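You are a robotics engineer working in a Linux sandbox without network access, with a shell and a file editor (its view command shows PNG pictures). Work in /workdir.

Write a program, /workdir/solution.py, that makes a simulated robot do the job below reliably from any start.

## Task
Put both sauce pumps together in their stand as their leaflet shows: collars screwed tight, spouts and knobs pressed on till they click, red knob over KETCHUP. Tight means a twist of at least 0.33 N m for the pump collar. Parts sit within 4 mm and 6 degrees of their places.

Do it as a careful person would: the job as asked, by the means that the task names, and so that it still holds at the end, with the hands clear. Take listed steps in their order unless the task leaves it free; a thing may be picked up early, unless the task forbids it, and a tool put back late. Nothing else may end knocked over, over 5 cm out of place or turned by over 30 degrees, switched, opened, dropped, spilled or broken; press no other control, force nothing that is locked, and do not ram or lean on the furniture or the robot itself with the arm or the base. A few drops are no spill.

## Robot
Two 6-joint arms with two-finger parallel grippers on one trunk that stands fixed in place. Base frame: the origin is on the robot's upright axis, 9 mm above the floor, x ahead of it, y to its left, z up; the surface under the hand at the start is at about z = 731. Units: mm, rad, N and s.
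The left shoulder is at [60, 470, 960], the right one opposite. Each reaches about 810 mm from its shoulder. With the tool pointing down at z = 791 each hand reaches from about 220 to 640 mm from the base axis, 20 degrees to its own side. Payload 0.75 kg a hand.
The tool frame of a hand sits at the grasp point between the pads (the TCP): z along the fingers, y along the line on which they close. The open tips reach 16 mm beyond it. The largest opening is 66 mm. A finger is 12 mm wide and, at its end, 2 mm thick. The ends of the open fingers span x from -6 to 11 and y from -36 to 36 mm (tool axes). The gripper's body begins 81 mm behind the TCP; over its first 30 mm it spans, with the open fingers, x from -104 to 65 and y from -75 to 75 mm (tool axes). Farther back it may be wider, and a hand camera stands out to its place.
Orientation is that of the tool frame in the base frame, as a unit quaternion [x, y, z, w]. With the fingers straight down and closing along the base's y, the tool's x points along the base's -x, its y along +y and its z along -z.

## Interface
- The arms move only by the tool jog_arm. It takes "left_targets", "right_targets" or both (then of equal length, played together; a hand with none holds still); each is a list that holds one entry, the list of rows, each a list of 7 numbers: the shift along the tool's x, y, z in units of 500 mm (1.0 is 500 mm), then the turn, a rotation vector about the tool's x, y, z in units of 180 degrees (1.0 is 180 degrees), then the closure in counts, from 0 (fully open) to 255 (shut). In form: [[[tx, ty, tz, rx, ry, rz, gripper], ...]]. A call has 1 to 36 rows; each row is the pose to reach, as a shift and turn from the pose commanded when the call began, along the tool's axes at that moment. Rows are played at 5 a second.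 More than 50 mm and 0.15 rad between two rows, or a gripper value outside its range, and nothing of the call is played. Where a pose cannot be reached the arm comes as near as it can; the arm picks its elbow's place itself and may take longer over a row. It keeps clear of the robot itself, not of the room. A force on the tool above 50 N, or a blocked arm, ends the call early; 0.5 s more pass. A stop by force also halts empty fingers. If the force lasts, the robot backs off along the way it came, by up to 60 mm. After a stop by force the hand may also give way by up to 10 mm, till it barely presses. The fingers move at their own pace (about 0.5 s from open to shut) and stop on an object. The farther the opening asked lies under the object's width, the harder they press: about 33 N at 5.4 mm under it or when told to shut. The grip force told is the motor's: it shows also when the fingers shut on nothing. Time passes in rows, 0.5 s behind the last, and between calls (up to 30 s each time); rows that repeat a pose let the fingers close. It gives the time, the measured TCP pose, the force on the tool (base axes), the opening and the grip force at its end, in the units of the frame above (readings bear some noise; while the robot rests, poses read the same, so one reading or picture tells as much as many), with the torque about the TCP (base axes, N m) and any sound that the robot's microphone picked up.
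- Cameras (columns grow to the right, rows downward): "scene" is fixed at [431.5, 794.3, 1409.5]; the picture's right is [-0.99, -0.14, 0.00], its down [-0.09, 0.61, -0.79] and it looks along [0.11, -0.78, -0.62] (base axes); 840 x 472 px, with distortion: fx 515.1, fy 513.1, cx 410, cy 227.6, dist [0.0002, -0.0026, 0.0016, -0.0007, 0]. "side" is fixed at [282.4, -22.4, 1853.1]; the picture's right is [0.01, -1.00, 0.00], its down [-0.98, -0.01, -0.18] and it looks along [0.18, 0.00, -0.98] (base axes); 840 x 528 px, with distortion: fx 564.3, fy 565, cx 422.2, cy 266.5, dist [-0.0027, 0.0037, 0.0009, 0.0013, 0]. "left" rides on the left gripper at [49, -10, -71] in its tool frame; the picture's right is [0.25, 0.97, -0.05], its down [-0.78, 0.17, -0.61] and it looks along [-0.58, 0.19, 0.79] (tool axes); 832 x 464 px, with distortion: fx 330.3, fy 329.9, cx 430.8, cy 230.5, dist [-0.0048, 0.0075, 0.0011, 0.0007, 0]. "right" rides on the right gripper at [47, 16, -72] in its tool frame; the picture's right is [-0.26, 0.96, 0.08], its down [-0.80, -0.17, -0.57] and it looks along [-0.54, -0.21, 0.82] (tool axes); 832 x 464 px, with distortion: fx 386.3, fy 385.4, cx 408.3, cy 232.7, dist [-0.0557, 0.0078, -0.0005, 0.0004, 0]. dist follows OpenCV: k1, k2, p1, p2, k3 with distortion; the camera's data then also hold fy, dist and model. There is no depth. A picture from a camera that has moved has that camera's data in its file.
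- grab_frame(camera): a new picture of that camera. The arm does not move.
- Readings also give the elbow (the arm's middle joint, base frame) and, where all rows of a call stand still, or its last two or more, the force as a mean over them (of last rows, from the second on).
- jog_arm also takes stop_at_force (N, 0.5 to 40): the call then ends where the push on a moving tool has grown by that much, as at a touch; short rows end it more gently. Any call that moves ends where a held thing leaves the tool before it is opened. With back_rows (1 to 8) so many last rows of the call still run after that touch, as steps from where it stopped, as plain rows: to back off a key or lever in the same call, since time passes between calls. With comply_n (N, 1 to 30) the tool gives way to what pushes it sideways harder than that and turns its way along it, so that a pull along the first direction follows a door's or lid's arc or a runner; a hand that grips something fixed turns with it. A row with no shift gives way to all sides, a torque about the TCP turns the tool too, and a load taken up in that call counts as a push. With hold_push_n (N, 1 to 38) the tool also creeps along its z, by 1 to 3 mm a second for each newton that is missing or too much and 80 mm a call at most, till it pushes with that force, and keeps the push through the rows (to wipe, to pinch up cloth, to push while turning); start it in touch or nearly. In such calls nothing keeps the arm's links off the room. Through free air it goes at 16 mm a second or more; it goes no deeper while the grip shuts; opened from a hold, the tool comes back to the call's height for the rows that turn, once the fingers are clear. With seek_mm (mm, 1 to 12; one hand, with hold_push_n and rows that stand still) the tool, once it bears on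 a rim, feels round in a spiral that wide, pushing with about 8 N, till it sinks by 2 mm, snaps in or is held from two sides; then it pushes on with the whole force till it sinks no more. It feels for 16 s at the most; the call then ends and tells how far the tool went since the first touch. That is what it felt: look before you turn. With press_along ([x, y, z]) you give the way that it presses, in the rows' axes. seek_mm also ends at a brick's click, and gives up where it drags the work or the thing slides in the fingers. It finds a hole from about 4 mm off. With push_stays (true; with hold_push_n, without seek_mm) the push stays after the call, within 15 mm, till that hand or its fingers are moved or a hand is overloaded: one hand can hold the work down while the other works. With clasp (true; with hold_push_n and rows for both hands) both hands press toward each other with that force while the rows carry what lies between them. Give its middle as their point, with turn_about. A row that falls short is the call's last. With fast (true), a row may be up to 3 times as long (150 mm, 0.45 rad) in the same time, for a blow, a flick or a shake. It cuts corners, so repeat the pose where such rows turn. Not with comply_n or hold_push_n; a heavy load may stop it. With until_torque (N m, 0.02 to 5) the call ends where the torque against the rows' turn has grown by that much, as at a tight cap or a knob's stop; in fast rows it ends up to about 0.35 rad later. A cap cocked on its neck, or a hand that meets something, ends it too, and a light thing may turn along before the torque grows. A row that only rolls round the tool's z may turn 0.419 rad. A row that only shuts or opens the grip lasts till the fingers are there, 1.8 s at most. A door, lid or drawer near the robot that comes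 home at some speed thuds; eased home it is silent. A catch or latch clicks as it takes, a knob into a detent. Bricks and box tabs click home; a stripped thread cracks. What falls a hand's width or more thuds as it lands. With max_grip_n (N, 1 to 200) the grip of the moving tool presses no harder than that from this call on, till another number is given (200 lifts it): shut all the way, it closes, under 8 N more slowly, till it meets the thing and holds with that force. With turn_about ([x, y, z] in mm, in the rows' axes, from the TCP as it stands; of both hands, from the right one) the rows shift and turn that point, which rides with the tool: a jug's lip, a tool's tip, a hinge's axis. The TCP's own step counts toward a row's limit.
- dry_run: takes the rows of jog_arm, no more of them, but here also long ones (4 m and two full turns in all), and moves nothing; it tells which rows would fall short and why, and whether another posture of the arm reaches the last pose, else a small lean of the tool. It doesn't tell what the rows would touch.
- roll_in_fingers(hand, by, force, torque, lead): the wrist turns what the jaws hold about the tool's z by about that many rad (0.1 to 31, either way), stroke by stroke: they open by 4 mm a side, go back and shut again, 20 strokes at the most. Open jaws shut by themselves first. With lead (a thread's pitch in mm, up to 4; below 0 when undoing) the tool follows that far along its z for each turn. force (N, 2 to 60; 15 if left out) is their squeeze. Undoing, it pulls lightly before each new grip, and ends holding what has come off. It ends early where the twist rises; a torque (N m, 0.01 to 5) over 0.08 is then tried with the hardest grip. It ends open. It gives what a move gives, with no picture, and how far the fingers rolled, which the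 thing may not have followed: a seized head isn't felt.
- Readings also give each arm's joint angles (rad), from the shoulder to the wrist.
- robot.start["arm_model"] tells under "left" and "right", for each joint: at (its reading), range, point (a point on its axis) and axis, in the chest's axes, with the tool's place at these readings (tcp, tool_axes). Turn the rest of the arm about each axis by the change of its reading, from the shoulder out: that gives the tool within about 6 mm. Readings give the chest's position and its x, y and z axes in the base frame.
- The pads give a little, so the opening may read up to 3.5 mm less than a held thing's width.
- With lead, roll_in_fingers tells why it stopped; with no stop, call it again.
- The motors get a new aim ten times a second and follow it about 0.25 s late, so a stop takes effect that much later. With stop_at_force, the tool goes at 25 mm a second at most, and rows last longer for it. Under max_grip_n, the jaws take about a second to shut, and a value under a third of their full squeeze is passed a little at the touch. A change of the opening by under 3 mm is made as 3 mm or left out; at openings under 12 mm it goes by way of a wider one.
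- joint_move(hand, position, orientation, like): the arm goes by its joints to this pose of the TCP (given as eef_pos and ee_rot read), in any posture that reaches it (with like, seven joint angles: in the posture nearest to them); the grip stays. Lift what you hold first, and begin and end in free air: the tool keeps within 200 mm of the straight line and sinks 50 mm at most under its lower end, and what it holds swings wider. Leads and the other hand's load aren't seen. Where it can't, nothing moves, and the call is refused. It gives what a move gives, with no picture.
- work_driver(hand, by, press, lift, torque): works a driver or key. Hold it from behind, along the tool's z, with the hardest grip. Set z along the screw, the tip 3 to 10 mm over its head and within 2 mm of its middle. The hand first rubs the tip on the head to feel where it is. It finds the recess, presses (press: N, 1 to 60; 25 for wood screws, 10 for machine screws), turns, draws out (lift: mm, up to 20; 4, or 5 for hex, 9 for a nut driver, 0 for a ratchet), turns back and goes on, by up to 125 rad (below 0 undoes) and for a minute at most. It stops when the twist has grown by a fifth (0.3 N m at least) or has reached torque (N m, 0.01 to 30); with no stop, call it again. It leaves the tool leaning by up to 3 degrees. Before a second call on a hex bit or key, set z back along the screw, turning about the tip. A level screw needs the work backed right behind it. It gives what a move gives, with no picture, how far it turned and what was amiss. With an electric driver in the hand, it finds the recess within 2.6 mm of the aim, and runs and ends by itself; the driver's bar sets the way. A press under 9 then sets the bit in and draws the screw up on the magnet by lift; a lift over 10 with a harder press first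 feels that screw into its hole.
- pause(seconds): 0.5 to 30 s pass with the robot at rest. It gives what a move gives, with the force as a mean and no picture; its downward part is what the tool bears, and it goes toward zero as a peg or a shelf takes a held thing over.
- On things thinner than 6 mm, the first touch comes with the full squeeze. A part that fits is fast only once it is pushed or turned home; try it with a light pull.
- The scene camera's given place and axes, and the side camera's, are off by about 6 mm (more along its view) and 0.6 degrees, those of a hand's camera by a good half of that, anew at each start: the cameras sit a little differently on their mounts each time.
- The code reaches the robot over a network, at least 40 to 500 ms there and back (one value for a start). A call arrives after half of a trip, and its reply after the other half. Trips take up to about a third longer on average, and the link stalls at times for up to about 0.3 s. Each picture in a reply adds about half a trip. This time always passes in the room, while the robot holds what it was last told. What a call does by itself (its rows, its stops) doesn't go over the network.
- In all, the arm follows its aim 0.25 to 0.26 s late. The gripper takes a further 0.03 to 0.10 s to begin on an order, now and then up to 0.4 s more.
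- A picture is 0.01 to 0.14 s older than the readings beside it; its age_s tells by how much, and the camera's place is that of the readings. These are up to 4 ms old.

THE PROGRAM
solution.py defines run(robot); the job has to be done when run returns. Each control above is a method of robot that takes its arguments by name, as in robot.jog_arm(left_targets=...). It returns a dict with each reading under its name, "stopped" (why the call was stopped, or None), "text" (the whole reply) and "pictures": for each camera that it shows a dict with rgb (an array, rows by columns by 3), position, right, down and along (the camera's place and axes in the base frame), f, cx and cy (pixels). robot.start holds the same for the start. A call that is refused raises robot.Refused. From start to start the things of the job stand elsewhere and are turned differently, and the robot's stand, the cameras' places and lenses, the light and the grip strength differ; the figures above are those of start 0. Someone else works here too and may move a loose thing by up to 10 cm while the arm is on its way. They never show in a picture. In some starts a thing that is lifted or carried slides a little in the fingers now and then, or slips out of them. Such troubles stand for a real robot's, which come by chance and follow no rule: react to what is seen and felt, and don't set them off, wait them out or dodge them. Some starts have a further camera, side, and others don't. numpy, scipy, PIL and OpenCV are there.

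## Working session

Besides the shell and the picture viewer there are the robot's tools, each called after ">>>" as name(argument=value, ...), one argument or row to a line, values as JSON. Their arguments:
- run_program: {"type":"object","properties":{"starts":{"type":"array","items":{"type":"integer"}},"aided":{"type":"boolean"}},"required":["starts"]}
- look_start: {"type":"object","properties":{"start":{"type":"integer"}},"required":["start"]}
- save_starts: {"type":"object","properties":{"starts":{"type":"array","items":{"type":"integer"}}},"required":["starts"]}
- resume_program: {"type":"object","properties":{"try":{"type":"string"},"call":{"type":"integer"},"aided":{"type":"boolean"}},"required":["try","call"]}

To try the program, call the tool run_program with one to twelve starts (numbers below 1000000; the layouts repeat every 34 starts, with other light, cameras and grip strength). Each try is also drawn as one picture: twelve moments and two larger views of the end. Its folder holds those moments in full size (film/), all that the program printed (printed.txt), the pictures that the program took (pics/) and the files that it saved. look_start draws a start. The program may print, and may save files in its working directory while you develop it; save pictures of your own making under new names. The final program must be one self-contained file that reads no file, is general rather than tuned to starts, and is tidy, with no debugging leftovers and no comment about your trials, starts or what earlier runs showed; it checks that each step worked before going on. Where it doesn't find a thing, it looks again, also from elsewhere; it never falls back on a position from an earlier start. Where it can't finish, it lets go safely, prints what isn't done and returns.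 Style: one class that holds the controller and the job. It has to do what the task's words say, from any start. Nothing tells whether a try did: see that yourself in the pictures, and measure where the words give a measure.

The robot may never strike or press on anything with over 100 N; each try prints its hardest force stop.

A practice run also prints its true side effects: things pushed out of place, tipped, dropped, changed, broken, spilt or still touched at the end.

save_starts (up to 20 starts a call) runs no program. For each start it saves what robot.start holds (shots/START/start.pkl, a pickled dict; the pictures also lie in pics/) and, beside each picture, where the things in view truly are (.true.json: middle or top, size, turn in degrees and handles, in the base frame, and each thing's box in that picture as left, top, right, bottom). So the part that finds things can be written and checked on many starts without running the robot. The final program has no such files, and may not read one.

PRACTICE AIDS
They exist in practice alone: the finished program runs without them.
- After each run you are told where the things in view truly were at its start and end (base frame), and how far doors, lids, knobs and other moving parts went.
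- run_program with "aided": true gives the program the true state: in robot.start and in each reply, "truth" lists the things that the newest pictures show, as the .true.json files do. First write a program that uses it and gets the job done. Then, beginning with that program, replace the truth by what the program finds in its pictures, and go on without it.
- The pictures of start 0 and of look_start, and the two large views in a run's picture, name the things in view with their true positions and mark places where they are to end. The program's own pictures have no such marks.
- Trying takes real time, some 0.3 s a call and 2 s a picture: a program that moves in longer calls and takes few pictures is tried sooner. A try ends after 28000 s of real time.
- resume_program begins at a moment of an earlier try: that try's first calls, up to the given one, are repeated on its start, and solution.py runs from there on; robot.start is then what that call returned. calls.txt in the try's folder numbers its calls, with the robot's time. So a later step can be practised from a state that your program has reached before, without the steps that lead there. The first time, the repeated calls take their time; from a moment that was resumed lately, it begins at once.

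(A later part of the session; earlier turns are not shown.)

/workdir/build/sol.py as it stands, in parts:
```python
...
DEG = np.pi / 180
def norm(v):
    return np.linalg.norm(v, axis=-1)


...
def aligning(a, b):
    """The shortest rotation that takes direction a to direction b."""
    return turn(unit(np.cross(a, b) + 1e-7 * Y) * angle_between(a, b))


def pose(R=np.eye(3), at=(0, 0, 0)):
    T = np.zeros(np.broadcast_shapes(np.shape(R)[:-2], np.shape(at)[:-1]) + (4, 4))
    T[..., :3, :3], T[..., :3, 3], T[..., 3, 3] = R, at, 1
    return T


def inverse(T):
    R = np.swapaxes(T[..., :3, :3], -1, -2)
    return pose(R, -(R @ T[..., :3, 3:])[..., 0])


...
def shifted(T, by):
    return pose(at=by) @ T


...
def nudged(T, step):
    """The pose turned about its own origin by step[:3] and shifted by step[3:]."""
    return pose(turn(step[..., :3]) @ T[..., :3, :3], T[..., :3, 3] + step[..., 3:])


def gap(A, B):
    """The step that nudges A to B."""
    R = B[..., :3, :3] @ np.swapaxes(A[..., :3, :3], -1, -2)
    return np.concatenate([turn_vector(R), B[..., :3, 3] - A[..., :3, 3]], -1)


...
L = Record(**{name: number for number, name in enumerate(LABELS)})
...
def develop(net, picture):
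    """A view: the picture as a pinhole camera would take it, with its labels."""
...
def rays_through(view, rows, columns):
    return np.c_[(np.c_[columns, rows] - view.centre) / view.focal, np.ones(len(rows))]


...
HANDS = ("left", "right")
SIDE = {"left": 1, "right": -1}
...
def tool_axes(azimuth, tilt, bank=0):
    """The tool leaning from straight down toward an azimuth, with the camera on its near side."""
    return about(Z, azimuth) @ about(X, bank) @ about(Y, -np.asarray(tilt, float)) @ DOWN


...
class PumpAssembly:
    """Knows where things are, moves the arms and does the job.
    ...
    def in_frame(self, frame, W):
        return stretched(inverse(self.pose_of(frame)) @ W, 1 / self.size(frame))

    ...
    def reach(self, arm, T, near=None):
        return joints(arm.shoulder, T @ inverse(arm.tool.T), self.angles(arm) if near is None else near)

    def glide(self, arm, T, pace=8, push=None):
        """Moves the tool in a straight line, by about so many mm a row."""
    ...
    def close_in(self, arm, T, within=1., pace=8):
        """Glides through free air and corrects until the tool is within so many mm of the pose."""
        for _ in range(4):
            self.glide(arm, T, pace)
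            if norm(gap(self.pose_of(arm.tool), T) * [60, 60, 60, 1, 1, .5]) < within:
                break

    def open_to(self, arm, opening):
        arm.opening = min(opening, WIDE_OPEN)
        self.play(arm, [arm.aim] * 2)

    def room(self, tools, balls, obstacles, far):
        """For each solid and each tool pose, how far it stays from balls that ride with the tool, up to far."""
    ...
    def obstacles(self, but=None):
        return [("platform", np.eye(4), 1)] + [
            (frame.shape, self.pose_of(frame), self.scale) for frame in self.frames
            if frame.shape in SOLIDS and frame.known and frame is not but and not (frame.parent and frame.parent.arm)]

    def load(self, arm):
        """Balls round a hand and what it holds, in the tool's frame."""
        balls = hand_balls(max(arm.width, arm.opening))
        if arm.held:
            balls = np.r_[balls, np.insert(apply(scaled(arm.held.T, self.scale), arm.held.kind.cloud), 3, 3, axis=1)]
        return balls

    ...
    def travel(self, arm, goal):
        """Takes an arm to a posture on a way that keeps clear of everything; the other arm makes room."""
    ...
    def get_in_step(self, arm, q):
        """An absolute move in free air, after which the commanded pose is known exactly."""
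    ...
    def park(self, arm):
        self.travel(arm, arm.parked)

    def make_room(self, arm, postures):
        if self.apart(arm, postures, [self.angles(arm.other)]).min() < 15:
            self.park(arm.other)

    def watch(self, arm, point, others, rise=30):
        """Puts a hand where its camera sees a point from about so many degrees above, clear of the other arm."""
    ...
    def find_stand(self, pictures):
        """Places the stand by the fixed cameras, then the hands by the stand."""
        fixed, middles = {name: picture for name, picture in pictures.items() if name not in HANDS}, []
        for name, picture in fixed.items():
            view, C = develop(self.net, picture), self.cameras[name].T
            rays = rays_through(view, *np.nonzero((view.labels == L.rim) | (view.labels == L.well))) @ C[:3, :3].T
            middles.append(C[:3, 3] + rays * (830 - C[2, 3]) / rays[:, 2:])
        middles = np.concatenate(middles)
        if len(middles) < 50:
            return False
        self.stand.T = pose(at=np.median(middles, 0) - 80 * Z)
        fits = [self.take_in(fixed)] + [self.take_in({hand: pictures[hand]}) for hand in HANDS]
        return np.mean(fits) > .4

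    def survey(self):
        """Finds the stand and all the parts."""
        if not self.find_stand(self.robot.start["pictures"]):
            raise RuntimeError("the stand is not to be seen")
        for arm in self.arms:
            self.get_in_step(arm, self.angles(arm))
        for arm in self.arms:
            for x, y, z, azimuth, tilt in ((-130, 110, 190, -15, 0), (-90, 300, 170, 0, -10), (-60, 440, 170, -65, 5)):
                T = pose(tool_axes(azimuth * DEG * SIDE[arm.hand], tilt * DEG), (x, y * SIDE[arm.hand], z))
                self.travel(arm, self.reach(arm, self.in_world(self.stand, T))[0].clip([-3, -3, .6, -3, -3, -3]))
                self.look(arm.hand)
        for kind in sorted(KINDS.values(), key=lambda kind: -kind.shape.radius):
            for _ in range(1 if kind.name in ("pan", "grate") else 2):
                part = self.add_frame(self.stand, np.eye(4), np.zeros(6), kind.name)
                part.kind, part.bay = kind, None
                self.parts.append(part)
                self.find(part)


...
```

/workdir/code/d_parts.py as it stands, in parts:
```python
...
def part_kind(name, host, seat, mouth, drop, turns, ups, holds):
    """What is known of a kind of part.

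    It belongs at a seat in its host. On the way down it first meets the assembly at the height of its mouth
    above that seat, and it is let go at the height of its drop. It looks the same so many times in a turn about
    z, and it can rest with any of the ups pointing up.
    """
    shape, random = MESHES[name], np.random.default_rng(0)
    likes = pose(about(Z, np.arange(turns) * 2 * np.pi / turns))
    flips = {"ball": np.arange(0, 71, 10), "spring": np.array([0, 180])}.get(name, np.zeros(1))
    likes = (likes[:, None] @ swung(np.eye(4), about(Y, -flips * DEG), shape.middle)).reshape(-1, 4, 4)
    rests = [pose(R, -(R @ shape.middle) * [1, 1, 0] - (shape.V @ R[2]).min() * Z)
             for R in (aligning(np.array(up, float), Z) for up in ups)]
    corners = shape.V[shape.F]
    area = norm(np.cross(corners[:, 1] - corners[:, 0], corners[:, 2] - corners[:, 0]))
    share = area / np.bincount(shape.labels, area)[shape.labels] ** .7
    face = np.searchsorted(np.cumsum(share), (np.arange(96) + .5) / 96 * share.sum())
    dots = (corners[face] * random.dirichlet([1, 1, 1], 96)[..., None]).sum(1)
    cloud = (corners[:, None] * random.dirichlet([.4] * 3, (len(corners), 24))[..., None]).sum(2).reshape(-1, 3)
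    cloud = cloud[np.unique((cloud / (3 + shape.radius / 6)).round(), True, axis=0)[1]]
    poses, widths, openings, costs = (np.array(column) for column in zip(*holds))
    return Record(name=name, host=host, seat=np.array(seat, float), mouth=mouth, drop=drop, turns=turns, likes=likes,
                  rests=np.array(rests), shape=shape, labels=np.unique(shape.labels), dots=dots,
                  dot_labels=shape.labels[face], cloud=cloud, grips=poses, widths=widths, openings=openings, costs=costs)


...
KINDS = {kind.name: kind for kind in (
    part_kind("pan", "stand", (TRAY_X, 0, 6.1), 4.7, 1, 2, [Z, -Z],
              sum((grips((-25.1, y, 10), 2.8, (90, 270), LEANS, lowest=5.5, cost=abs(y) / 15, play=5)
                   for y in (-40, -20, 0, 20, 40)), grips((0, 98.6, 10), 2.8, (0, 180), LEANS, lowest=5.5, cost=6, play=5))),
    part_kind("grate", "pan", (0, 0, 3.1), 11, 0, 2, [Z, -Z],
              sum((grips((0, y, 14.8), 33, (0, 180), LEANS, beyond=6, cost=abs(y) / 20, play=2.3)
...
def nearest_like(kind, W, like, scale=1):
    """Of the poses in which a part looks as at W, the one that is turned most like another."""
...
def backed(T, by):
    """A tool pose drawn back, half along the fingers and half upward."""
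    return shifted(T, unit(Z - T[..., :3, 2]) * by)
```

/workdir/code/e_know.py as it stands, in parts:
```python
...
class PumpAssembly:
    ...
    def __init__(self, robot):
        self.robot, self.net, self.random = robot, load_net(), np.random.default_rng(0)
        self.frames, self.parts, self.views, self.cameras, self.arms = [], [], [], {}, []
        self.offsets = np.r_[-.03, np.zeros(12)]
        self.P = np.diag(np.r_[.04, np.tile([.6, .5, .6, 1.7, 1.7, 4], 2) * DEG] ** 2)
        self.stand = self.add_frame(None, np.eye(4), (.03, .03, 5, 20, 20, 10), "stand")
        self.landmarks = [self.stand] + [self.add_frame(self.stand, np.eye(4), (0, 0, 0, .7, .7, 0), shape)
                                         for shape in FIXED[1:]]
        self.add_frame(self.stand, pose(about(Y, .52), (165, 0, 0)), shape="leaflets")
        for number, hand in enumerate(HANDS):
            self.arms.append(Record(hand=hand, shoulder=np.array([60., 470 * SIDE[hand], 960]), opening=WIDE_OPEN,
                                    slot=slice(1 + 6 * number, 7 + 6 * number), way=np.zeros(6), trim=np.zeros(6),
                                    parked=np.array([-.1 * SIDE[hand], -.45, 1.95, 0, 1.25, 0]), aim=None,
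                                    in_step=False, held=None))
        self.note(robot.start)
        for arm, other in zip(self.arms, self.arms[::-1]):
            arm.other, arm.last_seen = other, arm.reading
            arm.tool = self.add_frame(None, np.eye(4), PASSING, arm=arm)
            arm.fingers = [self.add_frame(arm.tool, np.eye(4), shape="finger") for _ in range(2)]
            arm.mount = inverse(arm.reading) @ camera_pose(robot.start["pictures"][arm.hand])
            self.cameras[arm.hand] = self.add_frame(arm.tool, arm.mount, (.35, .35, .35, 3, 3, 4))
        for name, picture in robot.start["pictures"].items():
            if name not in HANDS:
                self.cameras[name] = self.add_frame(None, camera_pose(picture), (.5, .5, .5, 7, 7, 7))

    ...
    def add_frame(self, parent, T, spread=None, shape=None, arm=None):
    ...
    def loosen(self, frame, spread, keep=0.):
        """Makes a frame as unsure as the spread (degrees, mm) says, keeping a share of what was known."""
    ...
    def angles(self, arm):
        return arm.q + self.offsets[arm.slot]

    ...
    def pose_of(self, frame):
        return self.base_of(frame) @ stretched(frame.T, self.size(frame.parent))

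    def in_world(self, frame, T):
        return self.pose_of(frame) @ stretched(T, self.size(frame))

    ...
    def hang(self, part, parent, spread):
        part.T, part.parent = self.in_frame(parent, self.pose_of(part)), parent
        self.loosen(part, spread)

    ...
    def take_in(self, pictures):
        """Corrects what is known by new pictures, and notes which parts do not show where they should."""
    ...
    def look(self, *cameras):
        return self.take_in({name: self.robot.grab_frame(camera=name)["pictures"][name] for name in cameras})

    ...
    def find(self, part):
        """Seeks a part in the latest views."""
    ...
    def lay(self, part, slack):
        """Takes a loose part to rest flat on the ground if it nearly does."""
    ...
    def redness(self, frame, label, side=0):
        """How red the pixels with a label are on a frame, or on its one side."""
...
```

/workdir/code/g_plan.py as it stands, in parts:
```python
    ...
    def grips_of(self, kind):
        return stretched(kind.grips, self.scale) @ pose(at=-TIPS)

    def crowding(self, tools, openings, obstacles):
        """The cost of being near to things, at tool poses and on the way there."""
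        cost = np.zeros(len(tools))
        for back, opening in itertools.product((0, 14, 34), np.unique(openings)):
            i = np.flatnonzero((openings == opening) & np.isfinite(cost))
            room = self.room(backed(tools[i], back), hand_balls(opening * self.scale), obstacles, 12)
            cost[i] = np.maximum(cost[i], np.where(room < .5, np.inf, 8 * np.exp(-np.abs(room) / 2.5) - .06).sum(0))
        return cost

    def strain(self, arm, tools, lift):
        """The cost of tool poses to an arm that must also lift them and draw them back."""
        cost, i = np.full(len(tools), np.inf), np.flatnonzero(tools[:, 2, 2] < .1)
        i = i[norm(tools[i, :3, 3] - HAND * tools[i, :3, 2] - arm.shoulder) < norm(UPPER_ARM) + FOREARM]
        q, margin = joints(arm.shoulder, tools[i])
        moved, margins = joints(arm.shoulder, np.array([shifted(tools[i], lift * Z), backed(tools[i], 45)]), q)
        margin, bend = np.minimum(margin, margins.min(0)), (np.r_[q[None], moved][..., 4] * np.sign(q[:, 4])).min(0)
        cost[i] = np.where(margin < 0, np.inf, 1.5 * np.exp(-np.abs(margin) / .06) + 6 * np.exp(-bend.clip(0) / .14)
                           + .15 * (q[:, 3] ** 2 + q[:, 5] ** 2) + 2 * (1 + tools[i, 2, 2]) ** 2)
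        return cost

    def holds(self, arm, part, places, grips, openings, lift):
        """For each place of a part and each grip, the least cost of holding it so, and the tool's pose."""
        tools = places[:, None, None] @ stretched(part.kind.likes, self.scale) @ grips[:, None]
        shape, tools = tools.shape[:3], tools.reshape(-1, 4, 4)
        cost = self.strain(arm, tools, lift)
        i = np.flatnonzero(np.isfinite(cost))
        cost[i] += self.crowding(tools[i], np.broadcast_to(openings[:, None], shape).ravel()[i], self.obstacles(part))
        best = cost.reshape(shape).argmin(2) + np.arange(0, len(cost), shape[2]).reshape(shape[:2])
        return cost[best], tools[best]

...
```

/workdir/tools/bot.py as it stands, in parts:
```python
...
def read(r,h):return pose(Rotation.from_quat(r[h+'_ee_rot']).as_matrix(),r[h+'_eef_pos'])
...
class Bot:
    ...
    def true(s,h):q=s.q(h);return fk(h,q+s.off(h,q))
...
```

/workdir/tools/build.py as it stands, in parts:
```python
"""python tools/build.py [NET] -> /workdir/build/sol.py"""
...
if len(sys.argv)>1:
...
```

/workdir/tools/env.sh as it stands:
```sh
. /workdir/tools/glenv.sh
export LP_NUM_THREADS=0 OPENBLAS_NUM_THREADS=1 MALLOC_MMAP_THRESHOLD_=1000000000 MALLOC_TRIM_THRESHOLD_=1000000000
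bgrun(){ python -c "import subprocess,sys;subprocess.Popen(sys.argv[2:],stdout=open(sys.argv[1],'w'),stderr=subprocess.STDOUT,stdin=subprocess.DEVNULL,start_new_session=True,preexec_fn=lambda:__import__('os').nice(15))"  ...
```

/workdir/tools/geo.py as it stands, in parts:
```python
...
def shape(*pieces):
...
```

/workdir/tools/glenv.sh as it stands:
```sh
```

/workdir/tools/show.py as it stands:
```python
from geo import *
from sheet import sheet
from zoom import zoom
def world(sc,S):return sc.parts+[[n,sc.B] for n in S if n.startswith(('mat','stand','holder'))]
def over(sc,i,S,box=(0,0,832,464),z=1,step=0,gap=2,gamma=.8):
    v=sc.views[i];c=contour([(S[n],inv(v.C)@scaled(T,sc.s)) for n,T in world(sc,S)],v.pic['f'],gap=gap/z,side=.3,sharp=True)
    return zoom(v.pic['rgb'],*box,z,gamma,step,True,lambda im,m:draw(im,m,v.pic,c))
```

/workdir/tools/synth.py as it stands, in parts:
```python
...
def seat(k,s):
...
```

```bash
cd /workdir && cat > code/h_job.py <<'EOF'
    # ---------------------------------------------------------------------------------------------- finding

    def find_stand(self, pictures):
        """Places the stand by the fixed cameras, then the hands by the stand."""
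        fixed, middles = {name: picture for name, picture in pictures.items() if name not in HANDS}, []
        for name, picture in fixed.items():
            view, C = develop(self.net, picture), self.cameras[name].T
            rays = rays_through(view, *np.nonzero((view.labels == L.rim) | (view.labels == L.well))) @ C[:3, :3].T
            middles.append(C[:3, 3] + rays * (830 - C[2, 3]) / rays[:, 2:])
        middles = np.concatenate(middles)
        if len(middles) < 50:
            return False
        self.stand.T = pose(at=np.median(middles, 0) - 80 * Z)
        fits = [self.take_in(fixed)] + [self.take_in({hand: pictures[hand]}) for hand in HANDS]
        return np.mean(fits) > .4

    def look_round(self, arm):
        """Takes views of a hand's side of the table."""
        for x, y, z, azimuth, tilt in ((-130, 110, 190, -15, 0), (-90, 300, 170, 0, -10), (-60, 440, 170, -65, 5)):
            T = pose(tool_axes(azimuth * DEG * SIDE[arm.hand], tilt * DEG), (x, y * SIDE[arm.hand], z))
            self.travel(arm, self.reach(arm, self.in_world(self.stand, T), np.zeros(6))[0].clip([-3, -3, .6, -3, -3, -3]))
            self.look(arm.hand)

    def survey(self):
        """Finds the stand and all the parts."""
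        if not self.find_stand(self.robot.start["pictures"]):
            raise RuntimeError("the stand is not to be seen")
        for arm in self.arms:
            self.get_in_step(arm, self.angles(arm))
        for arm in self.arms:
            self.look_round(arm)
        for kind in sorted(KINDS.values(), key=lambda kind: -kind.shape.radius):
            for _ in kind.bays:
                part = self.add_frame(self.stand, np.eye(4), np.zeros(6), kind.name)
                part.kind, part.bay = kind, None
                self.parts.append(part)
                self.find(part)

    def seek(self, part, arm):
        """Looks for a part that is not where it was, first from here and then from elsewhere."""
        part.known, self.views = False, []
        self.look(*(name for name in self.cameras if name != arm.other.hand))
        for helper in (arm, arm.other, None):
            if self.find(part) or not helper:
                return
            self.look_round(helper)

    def shows(self, part):
        return part.fit is None or part.fit > .4

    # --------------------------------------------------------------------------------------------- handling

    def go_to(self, arm, T):
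        """Travels to a pose in the posture that was planned for it."""
        self.travel(arm, self.reach(arm, T, np.zeros(6))[0])

    def pick(self, arm, part, number):
        """Takes a part with one of its grips and lifts it."""
        kind, grip, opening = part.kind, self.grips_of(part.kind)[number], part.kind.openings[[number]]
        tool = self.holds(arm, part, self.pose_of(part)[None], grip[None], opening, 35)[1][0, 0]
        arm.opening, arm.release = opening[0] * self.scale, opening
        self.make_room(arm, self.reach(arm, tool[None], np.zeros(6))[0])
        self.go_to(arm, backed(tool, 45))
        for back in (16, 0):
            self.lay(part, 1 + back / 8)
            self.look(arm.hand)
            if not self.shows(part):
                self.glide(arm, backed(tool, 45))
                self.seek(part, arm)
                raise RuntimeError(f"the {kind.name} has moved")
            tool = nearest_like(kind, self.pose_of(part), tool @ inverse(grip), self.scale) @ grip
            self.close_in(arm, backed(tool, back), 1.2)
        slip = gap(np.eye(4), inverse(self.pose_of(arm.tool)) @ tool) * [0, 1, 0, 1, 0, 1]
        self.open_to(arm, 0)
        arm.held, part.parent, part.T = part, arm.tool, nudged(np.eye(4), slip) @ inverse(grip)
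        arm.grasp = kind.widths[number] * self.scale
        self.check_grip(arm)
        self.glide(arm, shifted(tool, 35 * Z))
        self.loosen(part, (2, 5, 2, 1.5, .7, 1.5))
        self.check_held(arm, arm.hand)

    def check_grip(self, arm):
        if not max(arm.grasp - 5, .6) < arm.width < arm.grasp + 3:
            raise RuntimeError(f"the {arm.held.kind.name} is not in the grip")

    def check_held(self, arm, *cameras):
        self.check_grip(arm)
        self.look(*cameras)
        if not self.shows(arm.held):
            self.loosen(arm.held, (5, 20, 5, 4, 1, 4))
            self.look(*cameras)
        if not self.shows(arm.held):
            raise RuntimeError(f"the {arm.held.kind.name} has slipped")

    def let_go(self, arm, parent):
        """Opens the hand and draws it back."""
        part, arm.held = arm.held, None
        self.hang(part, parent, (3, 3, 3, 2, 2, 2))
        self.open_to(arm, arm.release[0] * self.scale)
        self.glide(arm, backed(self.pose_of(arm.tool), 42))

    def carry(self, arm, place, height):
        """Takes the held part to so many mm over a place; gives the part's pose there and the arm's postures."""
        part = arm.held
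        cost, tool = self.holds(arm, part, place[None], inverse(part.T)[None], arm.release, height, lenient=True)
        if not np.isfinite(cost):
            raise RuntimeError(f"the {part.kind.name} sits badly in the hand")
        postures = self.reach(arm, shifted(tool[0], np.outer([height, height / 2, 0], Z)), np.zeros(6))[0]
        self.make_room(arm, postures)
        self.travel(arm, postures[0])
        return tool[0, 0] @ part.T, postures

    def set_down(self, arm, spot):
        part = arm.held
        spot = self.carry(arm, spot, 30)[0]
        self.check_held(arm, arm.hand)
        self.close_in(arm, nearest_like(part.kind, spot, self.pose_of(part), self.scale) @ inverse(part.T), 2, 5)
        self.let_go(arm, self.stand)
        self.look(arm.hand)
        if not self.shows(part):
            self.seek(part, arm)
        self.lay(part, 1)

    # ------------------------------------------------------------------------------------------- assembling

    def host_of(self, kind, bay):
        return self.seated.get((kind.host, bay), self.stand)

    def seat_of(self, kind, bay, height=0):
        """The pose of a part at so many mm over its seat."""
        host = self.host_of(kind, bay)
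        T = self.in_world(host, pose(at=kind.seat * [1, bay, 1] + kind.mouth * Z))
        return pose(aligning(T[:3, 2], self.stand.T[:3, 2]) @ T[:3, :3], T[:3, 3]) @ pose(
            at=(height - kind.mouth) * self.scale * Z)

    def stir(self, frame):
        """Allows for the play of a seated part and of those that it sits in."""
        while frame is not self.stand:
            self.P[frame.slot, frame.slot] += np.diag(np.array([.1 * DEG, .1 * DEG, .5 * DEG, .5, .5, .1]) ** 2)
            frame = frame.parent

    def insert(self, arm, bay):
        """Lines the held part up over its seat, with both hands' cameras on it, and lowers it in."""
        part, kind = arm.held, arm.held.kind

        def tool_at(height):
            return nearest_like(kind, self.seat_of(kind, bay, height), planned @ part.T, self.scale) @ inverse(part.T)

        def miss(height):
            return gap(self.pose_of(part), tool_at(height) @ part.T)

        place, postures = self.carry(arm, self.seat_of(kind, bay, kind.drop), kind.mouth - kind.drop + 14)
        planned = place @ inverse(part.T)
        cameras = [arm.hand] + [arm.other.hand] * self.watch(arm.other, self.seat_of(kind, bay, kind.mouth)[:3, 3],
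                                                             postures[::-1])
        self.stir(self.host_of(kind, bay))
        self.loosen(part, (1.5, 3, 1.5, 1, .7, 1), .7)
        self.check_held(arm, *cameras)
        for _ in range(3):
            for _ in range(3):
                self.close_in(arm, tool_at(kind.mouth + 4), .6)
                self.check_held(arm, *cameras)
                if norm(miss(kind.mouth + 4)[3:5]) < .9:
                    break
            entered = max(kind.mouth - 7, kind.drop)
            self.glide(arm, tool_at(entered), 3)
            if miss(entered)[5] > -2.5:
                break
            self.loosen(part, (2, 5, 2, 1.5, .7, 1.5), .5)
        else:
            raise RuntimeError(f"the {kind.name} does not go in")
        self.close_in(arm, tool_at(kind.drop), 2, 6)
        if kind.name in ("knob", "spout"):
            self.press(arm)
        self.let_go(arm, self.host_of(kind, bay))
        part.T = pose(at=kind.seat * [1, bay, 1] + kind.drop * Z * (kind.name == "collar"))
        self.stir(part.parent)
        self.look(*cameras)

    def press(self, arm):
        """Pushes the held part down, harder and harder, until it clicks."""
        start = self.pose_of(arm.tool)
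        for force in range(4, 41, 4):
            self.glide(arm, shifted(start, (self.pose_of(arm.tool) - start)[2, 3] * Z), push=-force * Z)
            if "click" in self.heard:
                break
        clicked = "click" in self.heard
        self.glide(arm, shifted(start, (self.pose_of(arm.tool) - start)[2, 3] * Z), push=0 * Z)
        if not clicked:
            raise RuntimeError(f"the {arm.held.kind.name} does not click")

    def choose(self, kind, bay):
        """The loose part that goes into a bay: the nearest, or the knob in the colour of the bay's label."""
        parts = [part for part in self.parts if part.kind is kind and part.bay is None]
        for part in parts:
            if not part.known:
                self.seek(part, self.arms[bay < 0])
        parts = [part for part in parts if part.known]
        if not parts:
            raise RuntimeError(f"no {kind.name} is to be seen")
        if kind.name == "knob":
            return max(parts, key=lambda part: part.red * (1 if bay == self.ketchup else -1))
        return max(parts, key=lambda part: part.T[1, 3] * bay)

    def put_in(self, kind, bay):
        for attempt in range(8):
            part = self.choose(kind, bay)
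            plan = self.plan(part, self.seat_of(kind, bay, kind.drop), 4 + 2 * attempt)
            if not np.isfinite(plan.cost):
                raise RuntimeError(f"the {kind.name} cannot be reached")
            try:
                self.pick(plan.arm, part, plan.grip)
            except RuntimeError as trouble:
                if plan.arm.held:
                    raise
                print(trouble)
                continue
            if plan.spot is not None:
                self.set_down(plan.arm, plan.spot)
                continue
            self.insert(plan.arm, bay)
            self.seated[kind.name, bay], part.bay = part, bay
            return

    def run(self):
        if not self.parts:
            self.survey()
            self.ketchup = max((1, -1), key=lambda side: self.redness(self.stand, L.ketchup, side))
            for part in self.parts:
                if part.kind.name == "knob":
                    part.red = self.redness(part, L.knob_top)
        for kind in KINDS.values():
            for bay in sorted(kind.bays, key=lambda bay: bay * self.stand.T[1, 3]):
                if (kind.name, bay) not in self.seated:
                    self.put_in(kind, bay)
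        for arm in self.arms:
            self.park(arm)

EOF
python - <<'EOF'
import re
p='/workdir/code/d_parts.py';s=open(p).read()
s=s.replace("rests=np.array(rests), shape=shape,","bays=(0,) if name in (\"pan\", \"grate\") else (1, -1), rests=np.array(rests), shape=shape,\n                 ")
open(p,'w').write(s)
p='/workdir/code/e_know.py';s=open(p).read()
s=s.replace("self.frames, self.parts, self.views, self.cameras, self.arms = [], [], [], {}, []","self.frames, self.parts, self.views, self.arms, self.cameras, self.seated = [], [], [], [], {}, {}")
open(p,'w').write(s)
p='/workdir/code/g_plan.py';s=open(p).read()
s=s.replace("def crowding(self, tools, openings, obstacles):","def crowding(self, tools, openings, obstacles, lenient=False):")
s=s.replace("np.where(room < .5, np.inf, 8 * np.exp(-np.abs(room) / 2.5) - .06)","np.where(room < .5 - 2 * lenient, np.inf,\n                                                   8 * np.exp(-room.clip(-2) / 2.5) - .06)")
s=s.replace("def strain(self, arm, tools, lift):","def strain(self, arm, tools, lift, lenient=False):").replace("np.where(margin < 0, np.inf, 1.5 * np.exp(-np.abs(margin) / .06) + 6","np.where(margin < -.03 * lenient, np.inf, 1.5 * np.exp(-margin.clip(-1) / .06) + 6")
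s=s.replace("openings, lift):","openings, lift, lenient=False):").replace("self.strain(arm, tools, lift)","self.strain(arm, tools, lift, lenient)").replace("self.obstacles(part))\n        best","self.obstacles(part),\n                                 lenient)\n        best")
open(p,'w').write(s)
EOF
python tools/build.py; ls data | wc -l; python -c "
import json
d=json.load(open('shots/6/pics/000_scene.true.json'))
print(d.keys() if isinstance(d,dict) else len(d))
for t in d['things']:print(t)
" | cut -c1-260
```

```text
1457 lines 77975 bytes
22
dict_keys(['time_s', 'things'])
{'name': 'drip pan', 'centre': [424.0, 214.0, 766.0], 'size': [197.0, 52.0, 14.0], 'yaw': 90.0, 'tilt': 0, 'foot_top_z': [759.0, 773.0], 'box': [444, 175, 539, 220]}
{'name': 'drip grate', 'centre': [436.0, -268.0, 767.0], 'size': [186.0, 42.0, 16.0], 'yaw': 77.0, 'tilt': 0, 'foot_top_z': [759.0, 775.0], 'box': [214, 254, 315, 287]}
{'name': 'pump barrel', 'centre': [545.0, 140.0, 806.0], 'size': [34.0, 34.0, 93.0], 'yaw': 100.0, 'tilt': 0, 'foot_top_z': [759.0, 853.0], 'box': [478, 216, 498, 252]}
{'name': 'valve ball', 'centre': [410.0, 27.0, 767.0], 'size': [16.0, 16.0, 16.0], 'yaw': 162.0, 'tilt': 0, 'foot_top_z': [759.0, 775.0], 'box': [402, 213, 410, 220]}
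{'name': 'pump spring', 'centre': [559.0, 247.0, 784.0], 'size': [20.0, 19.0, 49.0], 'yaw': -17.0, 'tilt': 0, 'foot_top_z': [759.0, 809.0], 'box': [534, 223, 546, 233]}
{'name': 'pump plunger', 'centre': [544.0, 204.0, 795.0], 'size': [20.0, 20.0, 72.0], 'yaw': 65.0, 'tilt': 0, 'foot_top_z': [759.0, 831.0], 'box': [512, 218, 522, 235]}
{'name': 'sauce jar', 'centre': [631.0, 181.0, 805.0], 'size': [88.0, 98.0, 90.0], 'yaw': 167.0, 'tilt': 0, 'foot_top_z': [759.0, 850.0], 'box': [494, 231, 564, 303]}
{'name': 'pump lid', 'centre': [638.0, 308.0, 772.0], 'size': [92.0, 102.0, 25.0], 'yaw': -97.0, 'tilt': 0, 'foot_top_z': [759.0, 784.0], 'box': [556, 236, 618, 289]}
{'name': 'pump barrel', 'centre': [550.0, -204.0, 806.0], 'size': [34.0, 34.0, 93.0], 'yaw': 112.0, 'tilt': 0, 'foot_top_z': [759.0, 853.0], 'box': [294, 274, 320, 306]}
{'name': 'valve ball', 'centre': [468.0, -417.0, 767.0], 'size': [16.0, 16.0, 16.0], 'yaw': 115.0, 'tilt': 0, 'foot_top_z': [759.0, 775.0], 'box': [184, 304, 193, 313]}
{'name': 'pump spring', 'centre': [518.0, -342.0, 784.0], 'size': [20.0, 19.0, 49.0], 'yaw': 156.0, 'tilt': 0, 'foot_top_z': [759.0, 809.0], 'box': [222, 302, 241, 324]}
{'name': 'pump plunger', 'centre': [563.0, -291.0, 795.0], 'size': [20.0, 20.0, 72.0], 'yaw': 161.0, 'tilt': 0, 'foot_top_z': [759.0, 831.0], 'box': [255, 310, 273, 337]}
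{'name': 'sauce jar', 'centre': [636.0, -216.0, 805.0], 'size': [88.0, 98.0, 90.0], 'yaw': -3.0, 'tilt': 0, 'foot_top_z': [759.0, 850.0], 'box': [276, 299, 353, 383]}
{'name': 'pump lid', 'centre': [644.0, -376.0, 772.0], 'size': [92.0, 102.0, 25.0], 'yaw': 83.0, 'tilt': 0, 'foot_top_z': [759.0, 784.0], 'box': [198, 353, 258, 425]}
{'name': 'pump collar', 'centre': [484.0, 149.0, 772.0], 'size': [48.0, 48.0, 26.0], 'yaw': -149.0, 'tilt': 0, 'foot_top_z': [759.0, 785.0], 'box': [464, 212, 485, 238]}
{'name': 'pump spout', 'centre': [520.0, 336.0, 787.0], 'size': [17.0, 75.0, 58.0], 'yaw': -89.0, 'tilt': 2, 'foot_top_z': [757.0, 818.0], 'box': [558, 189, 580, 224]}
```

```bash
cd /workdir && . tools/env.sh && cat > tools/tplan.py <<'EOF'
import sys,pickle,time,numpy as np
sys.path[:0]=['/workdir/tools','/workdir/build'];import ba,sol
from sol import *
np.set_printoptions(precision=1,suppress=True,linewidth=150)
sc=pickle.load(open('/workdir/v/scenes6.pkl','rb'))
print(type(sc),len(sc));s=sc[0] if not isinstance(sc,dict) else list(sc.values())[0]
print(type(s),vars(s).keys() if hasattr(s,'__dict__') else (s.keys() if isinstance(s,dict) else len(s)))
EOF
python tools/tplan.py; grep -n "class Scene" -A14 tools/ba.py | cut -c1-220
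```

```text
<class 'tuple'> 2
<class 'list'> 2
```

```bash
cd /workdir && . tools/env.sh && cat >> tools/tplan.py <<'EOF'
s=s[0];d=vars(s) if hasattr(s,'__dict__') else s
for k,v in d.items():print(k,str(v)[:300])
EOF
python tools/tplan.py
```

```text
<class 'tuple'> 2
<class 'list'> 2
s 0.982214940130624
parts [['pan', array([[ -1. ,  -0. ,   0. , 424. ],
       [  0. ,  -1. ,  -0. , 214. ],
       [  0. ,  -0. ,   1. , 759.1],
       [  0. ,   0. ,   0. ,   1. ]])], ['grate', array([[  -1. ,   -0.2,   -0. ,  436. ],
       [   0.2,   -1. ,   -0. , -268. ],
       [  -0. ,   -0. ,    1. ,  759.1],
       
B [[  1.   -0.    0.  566.9]
 [  0.    1.   -0.  -31.6]
 [ -0.    0.    1.  759.2]
 [  0.    0.    0.    1. ]]
views [namespace(pic={'position': array([430.9, 240.8, 967.3]), 'right': array([ 0.9, -0.5,  0. ]), 'down': array([-0.5, -0.8,  0.4]), 'along': array([-0.2, -0.3, -0.9]), 'f': 379.9, 'cx': 422.5, 'cy': 239.2, 'fy': 380.0, 'dist': array([-0.,  0., -0.,  0.,  0.]), 'model': 'radial', 'age_s': 0.018, 'rgb': 
start 6
o 10
```

```bash
cd /workdir && . tools/env.sh && cat > tools/tplan.py <<'EOF'
import sys,pickle,time,numpy as np
sys.path[:0]=['/workdir/tools','/workdir/build'];import sol
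from sol import *
np.set_printoptions(precision=1,suppress=True,linewidth=150)
sol.load_net=lambda:None
def desc(T):z=T[:3,2];return f'tilt {np.degrees(np.arccos(-z[2])):.0f} az {np.degrees(np.arctan2(z[1],z[0])):.0f}'
def dry(c,verbose=True):
    out=[]
    for kind in KINDS.values():
        for bay in sorted(kind.bays,key=lambda bay:bay*c.stand.T[1,3]):
            if (kind.name,bay) in c.seated:continue
            ps=[p for p in c.parts if p.kind is kind and p.bay is None and p.known]
            if not ps:out.append((kind.name,bay,'missing'));continue
            part=max(ps,key=lambda p:p.T[1,3]*bay) if kind.name!='knob' or not hasattr(ps[0],'red') else max(ps,key=lambda p:p.red*bay)
            for attempt in range(5):
                t=time.process_time();goal=c.seat_of(kind,bay,kind.drop);p=c.plan(part,goal,4+2*attempt);t=time.process_time()-t
                if not np.isfinite(p.cost):out.append((kind.name,bay,'FAIL',part.T[:3,3].round()));verbose and print(out[-1]);break
                g=c.grips_of(kind)[[p.grip]];o=kind.openings[[p.grip]];c0,T0=c.holds(p.arm,part,c.pose_of(part)[None],g,o,35);c1,T1=c.holds(p.arm,part,(goal if p.spot is None else p.spot)[None],g,o,kind.mouth-kind.drop+14 if p.spot is None else 30)
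                if attempt==0:out.append((kind.name,bay,round(p.cost,1),p.spot is not None))
                if verbose:print(f'{kind.name:8}{bay:2} {p.arm.hand:5} cost {p.cost:5.1f} {t:4.1f}s open {o[0]:.0f} from {c.pose_of(part)[:3,3]} ({c0[0,0]:.1f} {desc(T0[0,0])}) to {"goal" if p.spot is None else p.spot[:3,3]} ({c1[0,0]:.1f} {desc(T1[0,0])})',flush=True)
                if p.spot is None:break
                part.T=c.in_frame(c.stand,p.spot)
            part.parent=c.host_of(kind,bay);part.T=pose(at=kind.seat*[1,bay,1]);part.bay=bay;c.seated[kind.name,bay]=part
    return out
if __name__=='__main__':
    import ba
    for s in pickle.load(open('/workdir/v/scenes6.pkl','rb'))[0]:
        c=PumpAssembly(Record(start=pickle.load(open(f'/workdir/shots/{s.start}/start.pkl','rb'))));c.stand.T=s.B;c.offsets[0]=np.log(s.s)
        for n,T in s.parts:
            part=c.add_frame(c.stand,c.in_frame(c.stand,T),np.zeros(6),n);part.kind,part.bay=KINDS[n],None;c.parts.append(part)
        print('start',s.start);dry(c)
EOF
time python tools/tplan.py
```

```text
Traceback (most recent call last):
  File "/workdir/tools/tplan.py", line 30, in <module>
    part=c.add_frame(c.stand,c.in_frame(c.stand,T),np.zeros(6),n);part.kind,part.bay=KINDS[n],None;c.parts.append(part)
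                                                                                     ~~~~~^^^
KeyError: 'red'

real	0m0.774s
user	0m0.394s
sys	0m0.075s
```

```bash
cd /workdir && . tools/env.sh && sed -i "s/        for n,T in s.parts:/        for n,T in s.parts:\n            n=n if n in KINDS else 'knob'/" tools/tplan.py && time python tools/tplan.py
```

```text
start 6
pan      0 left  cost   7.8  0.1s open 13 from [424.  214.  759.1] (1.1 tilt 20 az -90) to goal (4.7 tilt 20 az -89)
grate    0 right cost   2.4  0.0s open 38 from [ 436.  -268.   759.1] (0.4 tilt 10 az -13) to goal (0.6 tilt 10 az 1)
jar      1 left  cost   4.4  0.0s open 14 from [631.  181.  759.8] (0.2 tilt 35 az -13) to goal (3.7 tilt 35 az -89)
jar     -1 right cost   4.3  0.0s open 14 from [ 636.  -216.   759.8] (0.2 tilt 25 az -3) to goal (3.6 tilt 25 az 91)
lid      1 left  cost   3.0  0.1s open 55 from [638.  308.  759.7] (0.3 tilt 30 az -52) to goal (0.6 tilt 30 az -44)
lid     -1 right cost   8.2  0.4s open 55 from [ 644.  -376.   759.7] (0.3 tilt nan az -67) to [311.6 -35.4 751.1] (0.1 tilt 0 az 119)
lid     -1 right cost   2.5  0.1s open 55 from [311.6 -35.4 751.1] (0.4 tilt 20 az 1) to goal (0.4 tilt 20 az 31)
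barrel   1 left  cost   1.3  0.1s open 53 from [545.  140.  759.3] (0.7 tilt 40 az -65) to goal (0.4 tilt 40 az -44)
barrel  -1 right cost   0.9  0.1s open 53 from [ 550.  -204.   759.3] (0.3 tilt 30 az 37) to goal (0.3 tilt 30 az 31)
ball     1 left  cost   4.4  0.1s open 34 from [410.   27.  759.1] (2.0 tilt nan az 3) to goal (2.3 tilt 40 az -44)
ball    -1 right cost   3.9  0.1s open 34 from [ 468.  -417.   759.1] (1.8 tilt nan az 64) to goal (2.1 tilt 30 az 31)
spring   1 left  cost   2.2  0.2s open 38 from [559.  247.  759.4] (1.0 tilt 40 az -107) to goal (1.0 tilt 40 az -44)
spring  -1 right cost   1.8  0.2s open 38 from [ 518.  -342.   759.4] (0.7 tilt 30 az 66) to goal (0.9 tilt 30 az 31)
plunger  1 left  cost   1.3  0.1s open 30 from [544.  204.  759.1] (0.9 tilt 40 az 20) to goal (0.2 tilt 40 az -44)
plunger -1 right cost   0.9  0.1s open 30 from [ 563.  -291.   759.1] (0.5 tilt 30 az 56) to goal (0.1 tilt 30 az 31)
collar   1 left  cost   2.0  0.1s open 66 from [484. 149. 759.] (1.5 tilt 40 az 31) to goal (0.3 tilt 40 az -44)
knob     1 left  cost   1.4  0.1s open 60 from [494.8 228.1 759.3] (1.1 tilt 40 az 28) to goal (0.1 tilt 40 az -44)
knob    -1 right cost   1.1  0.1s open 60 from [ 506.1 -267.9  759.1] (0.7 tilt 30 az -28) to goal (0.1 tilt 30 az 31)
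spout    1 left  cost   2.1  0.1s open 35 from [549.9 337.1 759.1] (1.0 tilt 51 az 2) to goal (0.9 tilt 50 az 1)
start 3
pan      0 left  cost  11.3  0.1s open 13 from [487.  221.  746.4] (1.4 tilt 30 az -88) to goal (6.3 tilt 30 az -88)
grate    0 right cost   5.1  0.0s open 38 from [ 499.  -254.   746.5] (0.9 tilt 25 az 2) to goal (2.0 tilt 25 az 2)
jar      1 left  cost  11.1  0.1s open 14 from [685.  145.  745.9] (0.3 tilt 35 az -0) to [364.  231.  738.6] (0.8 tilt 35 az -88)
jar      1 left  cost   5.4  0.0s open 14 from [364.  231.  738.6] (0.3 tilt 45 az -178) to goal (4.7 tilt 45 az 2)
jar     -1 right cost   4.8  0.0s open 14 from [ 700.  -201.   745.9] (0.3 tilt 35 az -5) to goal (4.0 tilt 35 az 2)
lid      1 left  cost  10.5  0.2s open 55 from [690.  274.  746.3] (0.9 tilt 30 az -60) to [364.  231.  738.6] (0.1 tilt 30 az 107)
lid      1 left  cost   3.4  0.1s open 55 from [364.  231.  738.6] (0.4 tilt 50 az -43) to goal (1.0 tilt 50 az -13)
lid     -1 right cost  11.2  0.1s open 55 from [ 710.  -319.   746.3] (1.4 tilt 30 az -3) to [ 380.5 -255.5  738.6] (0.1 tilt 30 az -133)
lid     -1 right cost   3.1  0.1s open 55 from [ 380.5 -255.5  738.6] (0.6 tilt 40 az 2) to goal (0.3 tilt 40 az 32)
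barrel   1 left  cost   2.0  0.1s open 53 from [606.  141.  746.5] (1.0 tilt 50 az -79) to goal (0.7 tilt 50 az -43)
barrel  -1 right cost   2.1  0.1s open 53 from [ 617.  -187.   746.5] (1.0 tilt 50 az 82) to goal (0.8 tilt 50 az 17)
ball     1 left  cost   4.7  0.1s open 34 from [473.  346.  746.5] (1.8 tilt 0 az 88) to goal (2.9 tilt 50 az -28)
ball    -1 right cost   4.4  0.1s open 34 from [ 544.  -402.   746.5] (1.7 tilt 0 az -61) to goal (2.6 tilt 40 az 32)
spring   1 left  cost   2.6  0.1s open 38 from [588.  275.  745.6] (1.1 tilt 50 az -55) to goal (1.3 tilt 50 az -28)
spring  -1 right cost   2.3  0.1s open 38 from [ 576.  -317.   745.6] (0.9 tilt 40 az -45) to goal (1.1 tilt 40 az 32)
plunger  1 right cost   2.6  0.1s open 30 from [ 606.  -268.   745.8] (1.0 tilt 60 az 36) to goal (1.4 tilt 60 az 47)
collar   1 left  cost   2.7  0.1s open 66 from [548.  136.  745.6] (1.8 tilt 50 az 5) to goal (0.6 tilt 50 az -28)
knob     1 left  cost   1.6  0.1s open 60 from [554.4 232.9 746.1] (0.9 tilt 50 az -2) to goal (0.4 tilt 50 az -43)
('knob', -1, 'FAIL', array([ -88., -264.,   -0.]))
('spout', 1, 'FAIL', array([ 15., 372.,  10.]))
spout   -1 right cost  24.5  0.1s open 28 from [ 617.7 -356.7  753.5] (5.3 tilt 6 az -67) to [342.7  41.5 747.6] (4.0 tilt 10 az -23)
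spout   -1 right cost   9.7  0.1s open 35 from [342.7  41.5 747.6] (4.5 tilt 20 az 79) to goal (3.9 tilt 70 az 92)/workdir/tools/tplan.py:6: RuntimeWarning: invalid value encountered in arccos
  def desc(T):z=T[:3,2];return f'tilt {np.degrees(np.arccos(-z[2])):.0f} az {np.degrees(np.arctan2(z[1],z[0])):.0f}'

real	0m7.080s
user	0m4.925s
sys	0m0.075s
```

```bash
cd /workdir && ls runs/010*/ runs/010*/pics | head -30; head -12 runs/010*/calls.txt | cut -c1-200 | head -14; cat runs/010*/pics/$(ls runs/010*/pics | grep json | head -1) | head -40 | tr -d '\n ' | cut -c1-900; echo; cat tools/sheet.py; grep -n "^def \|^class " tools/render.py; ls data
```

```text
runs/010_start10/:
calls.txt
film
film.png
log.pkl
pics
printed.txt
solution.py

runs/010_start10/pics:
000_left.json
000_left.png
000_right.json
000_right.png
000_scene.json
000_scene.png
000_side.json
000_side.png
002_left.json
002_left.png
005_left.json
005_left.png
007_left.json
007_left.png
010_left.json
010_left.png
012_left.json
012_left.png
015_left.json
015_left.png
==> runs/010_start10/calls.txt <==
1 3.9 s jog_arm
2 4.1 s grab_frame
3 7.6 s jog_arm
4 7.8 s grab_frame
5 11.3 s jog_arm
6 11.5 s grab_frame
7 14.3 s jog_arm
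8 14.6 s grab_frame
9 18.0 s jog_arm
10 18.3 s grab_frame
11 21.7 s jog_arm
12 22.0 s grab_frame

{"position":[294.4,78.8,1062.8],"right":[-0.3183,0.9462,-0.0596],"down":[0.7479,0.2892,0.5974],"along":[0.5825,0.1456,-0.7997],"f":364.3,"cx":425.0,"cy":227.7,"fy":364.4,"dist":[-0.029,-0.0025,-0.0001,-0.0014,0],"model":"radial","age_s":0.038}{"position":[268.8,142.9,1099.5],"right":[-0.2246,0.971,0.0824],"down":[0.7922,0.1327,0.5957],"along":[0.5675,0.1991,-0.799],"f":316.4,"cx":397.9,"cy":227.0,"fy":317.6,"dist":[-0.0242,0.0229,-0.0014,-0.0013,0],"model":"radial","age_s":0.026}{"position":[316.7,175.5,1087.3],"right":[-0.2297,0.9732,0.0045],"down":[0.8017,0.1866,0.5679],"along":[0.5518,0.1341,-0.8231],"f":329.8,"cx":428.9,"cy":241.4,"fy":329.7,"dist":[-0.0518,0.0243,0.0006,-0.0002,0],"model":"radial","age_s":0.036}

import sys, cv2, numpy as np
def sheet(files, out, cols=2, scale=1.0, crop=None, labels=None):
    ims=[]
    for i,f in enumerate(files):
        im=cv2.imread(f) if isinstance(f,str) else f.copy()
        if im is None: continue
        if crop: im=im[crop[1]:crop[3],crop[0]:crop[2]]
        if scale!=1: im=cv2.resize(im,None,fx=scale,fy=scale,interpolation=cv2.INTER_CUBIC if scale>1 else cv2.INTER_AREA)
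        im=np.ascontiguousarray(im)
        t=labels[i] if labels else (f[-30:] if isinstance(f,str) else str(i))
        cv2.putText(im,t,(3,14),0,0.5,(0,0,0),3);cv2.putText(im,t,(3,14),0,0.5,(0,255,255),1)
        ims.append(im)
    h=max(i.shape[0] for i in ims);w=max(i.shape[1] for i in ims)
    rows=(len(ims)+cols-1)//cols
    S=np.zeros((rows*h,cols*w,3),np.uint8)
    for k,i in enumerate(ims):
        S[k//cols*h:k//cols*h+i.shape[0],k%cols*w:k%cols*w+i.shape[1]]=i
    cv2.imwrite(out,S)
if __name__=='__main__':
    sheet(sys.argv[4:],sys.argv[1],int(sys.argv[2]),float(sys.argv[3]))
13:def bev(p,b=.4):
20:def rbox(x0,x1,y0,y1,z0,z1,m,r=1.):return lathe(bev([(N,z0),(r,z0),(r,z1),(N,z1)],r*.95),m,((x0+x1)/2,(y0+y1)/2),((x1-x0)/2-r,(y1-y0)/2-r),8)
21:def rl(p,m,at=(0,0),half=(0,0),n=36,b=.4):return lathe(bev(p,b),m,at,half,n)
22:def moved(T,p):return apply(T,p[0]),p[1],p[2]
23:def coil():
26:def remat(p,m):return p[0],p[1],p[2]*0+m
27:def plate():
57:def vao(a):
61:def arrays(m,smooth):
114:def prog(v,f):return shaders.compileProgram(shaders.compileShader(v,GL_VERTEX_SHADER),shaders.compileShader(f,GL_FRAGMENT_SHADER),validate=False)
116:def U(p,n):
119:def tex(unit_,target,mip,wrap):
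123:def image(unit_,a):
125:def fbo(units,w,h,fmt):
141:def voxels(items,mats,centre,cell):
154:def draw(p,G,items,C,f,cx,cy,w,h):
162:def setup(w,h,ss=1.5):
164:def labels(items,C,f,cx,cy):
167:def colour(items,look,C,f,cx,cy):
leaf_raw.npy
pano_raw.npy
syn_11_0.npy
syn_11_1.npy
syn_11_2.npy
syn_11_3.npy
syn_11_4.npy
syn_11_5.npy
syn_11_6.npy
syn_11_7.npy
syn_11_8.npy
syn_11_9.npy
syn_12_0.npy
syn_12_1.npy
syn_12_10.npy
syn_12_2.npy
syn_12_3.npy
syn_12_4.npy
syn_12_5.npy
syn_12_6.npy
syn_12_7.npy
syn_12_8.npy
syn_12_9.npy
```

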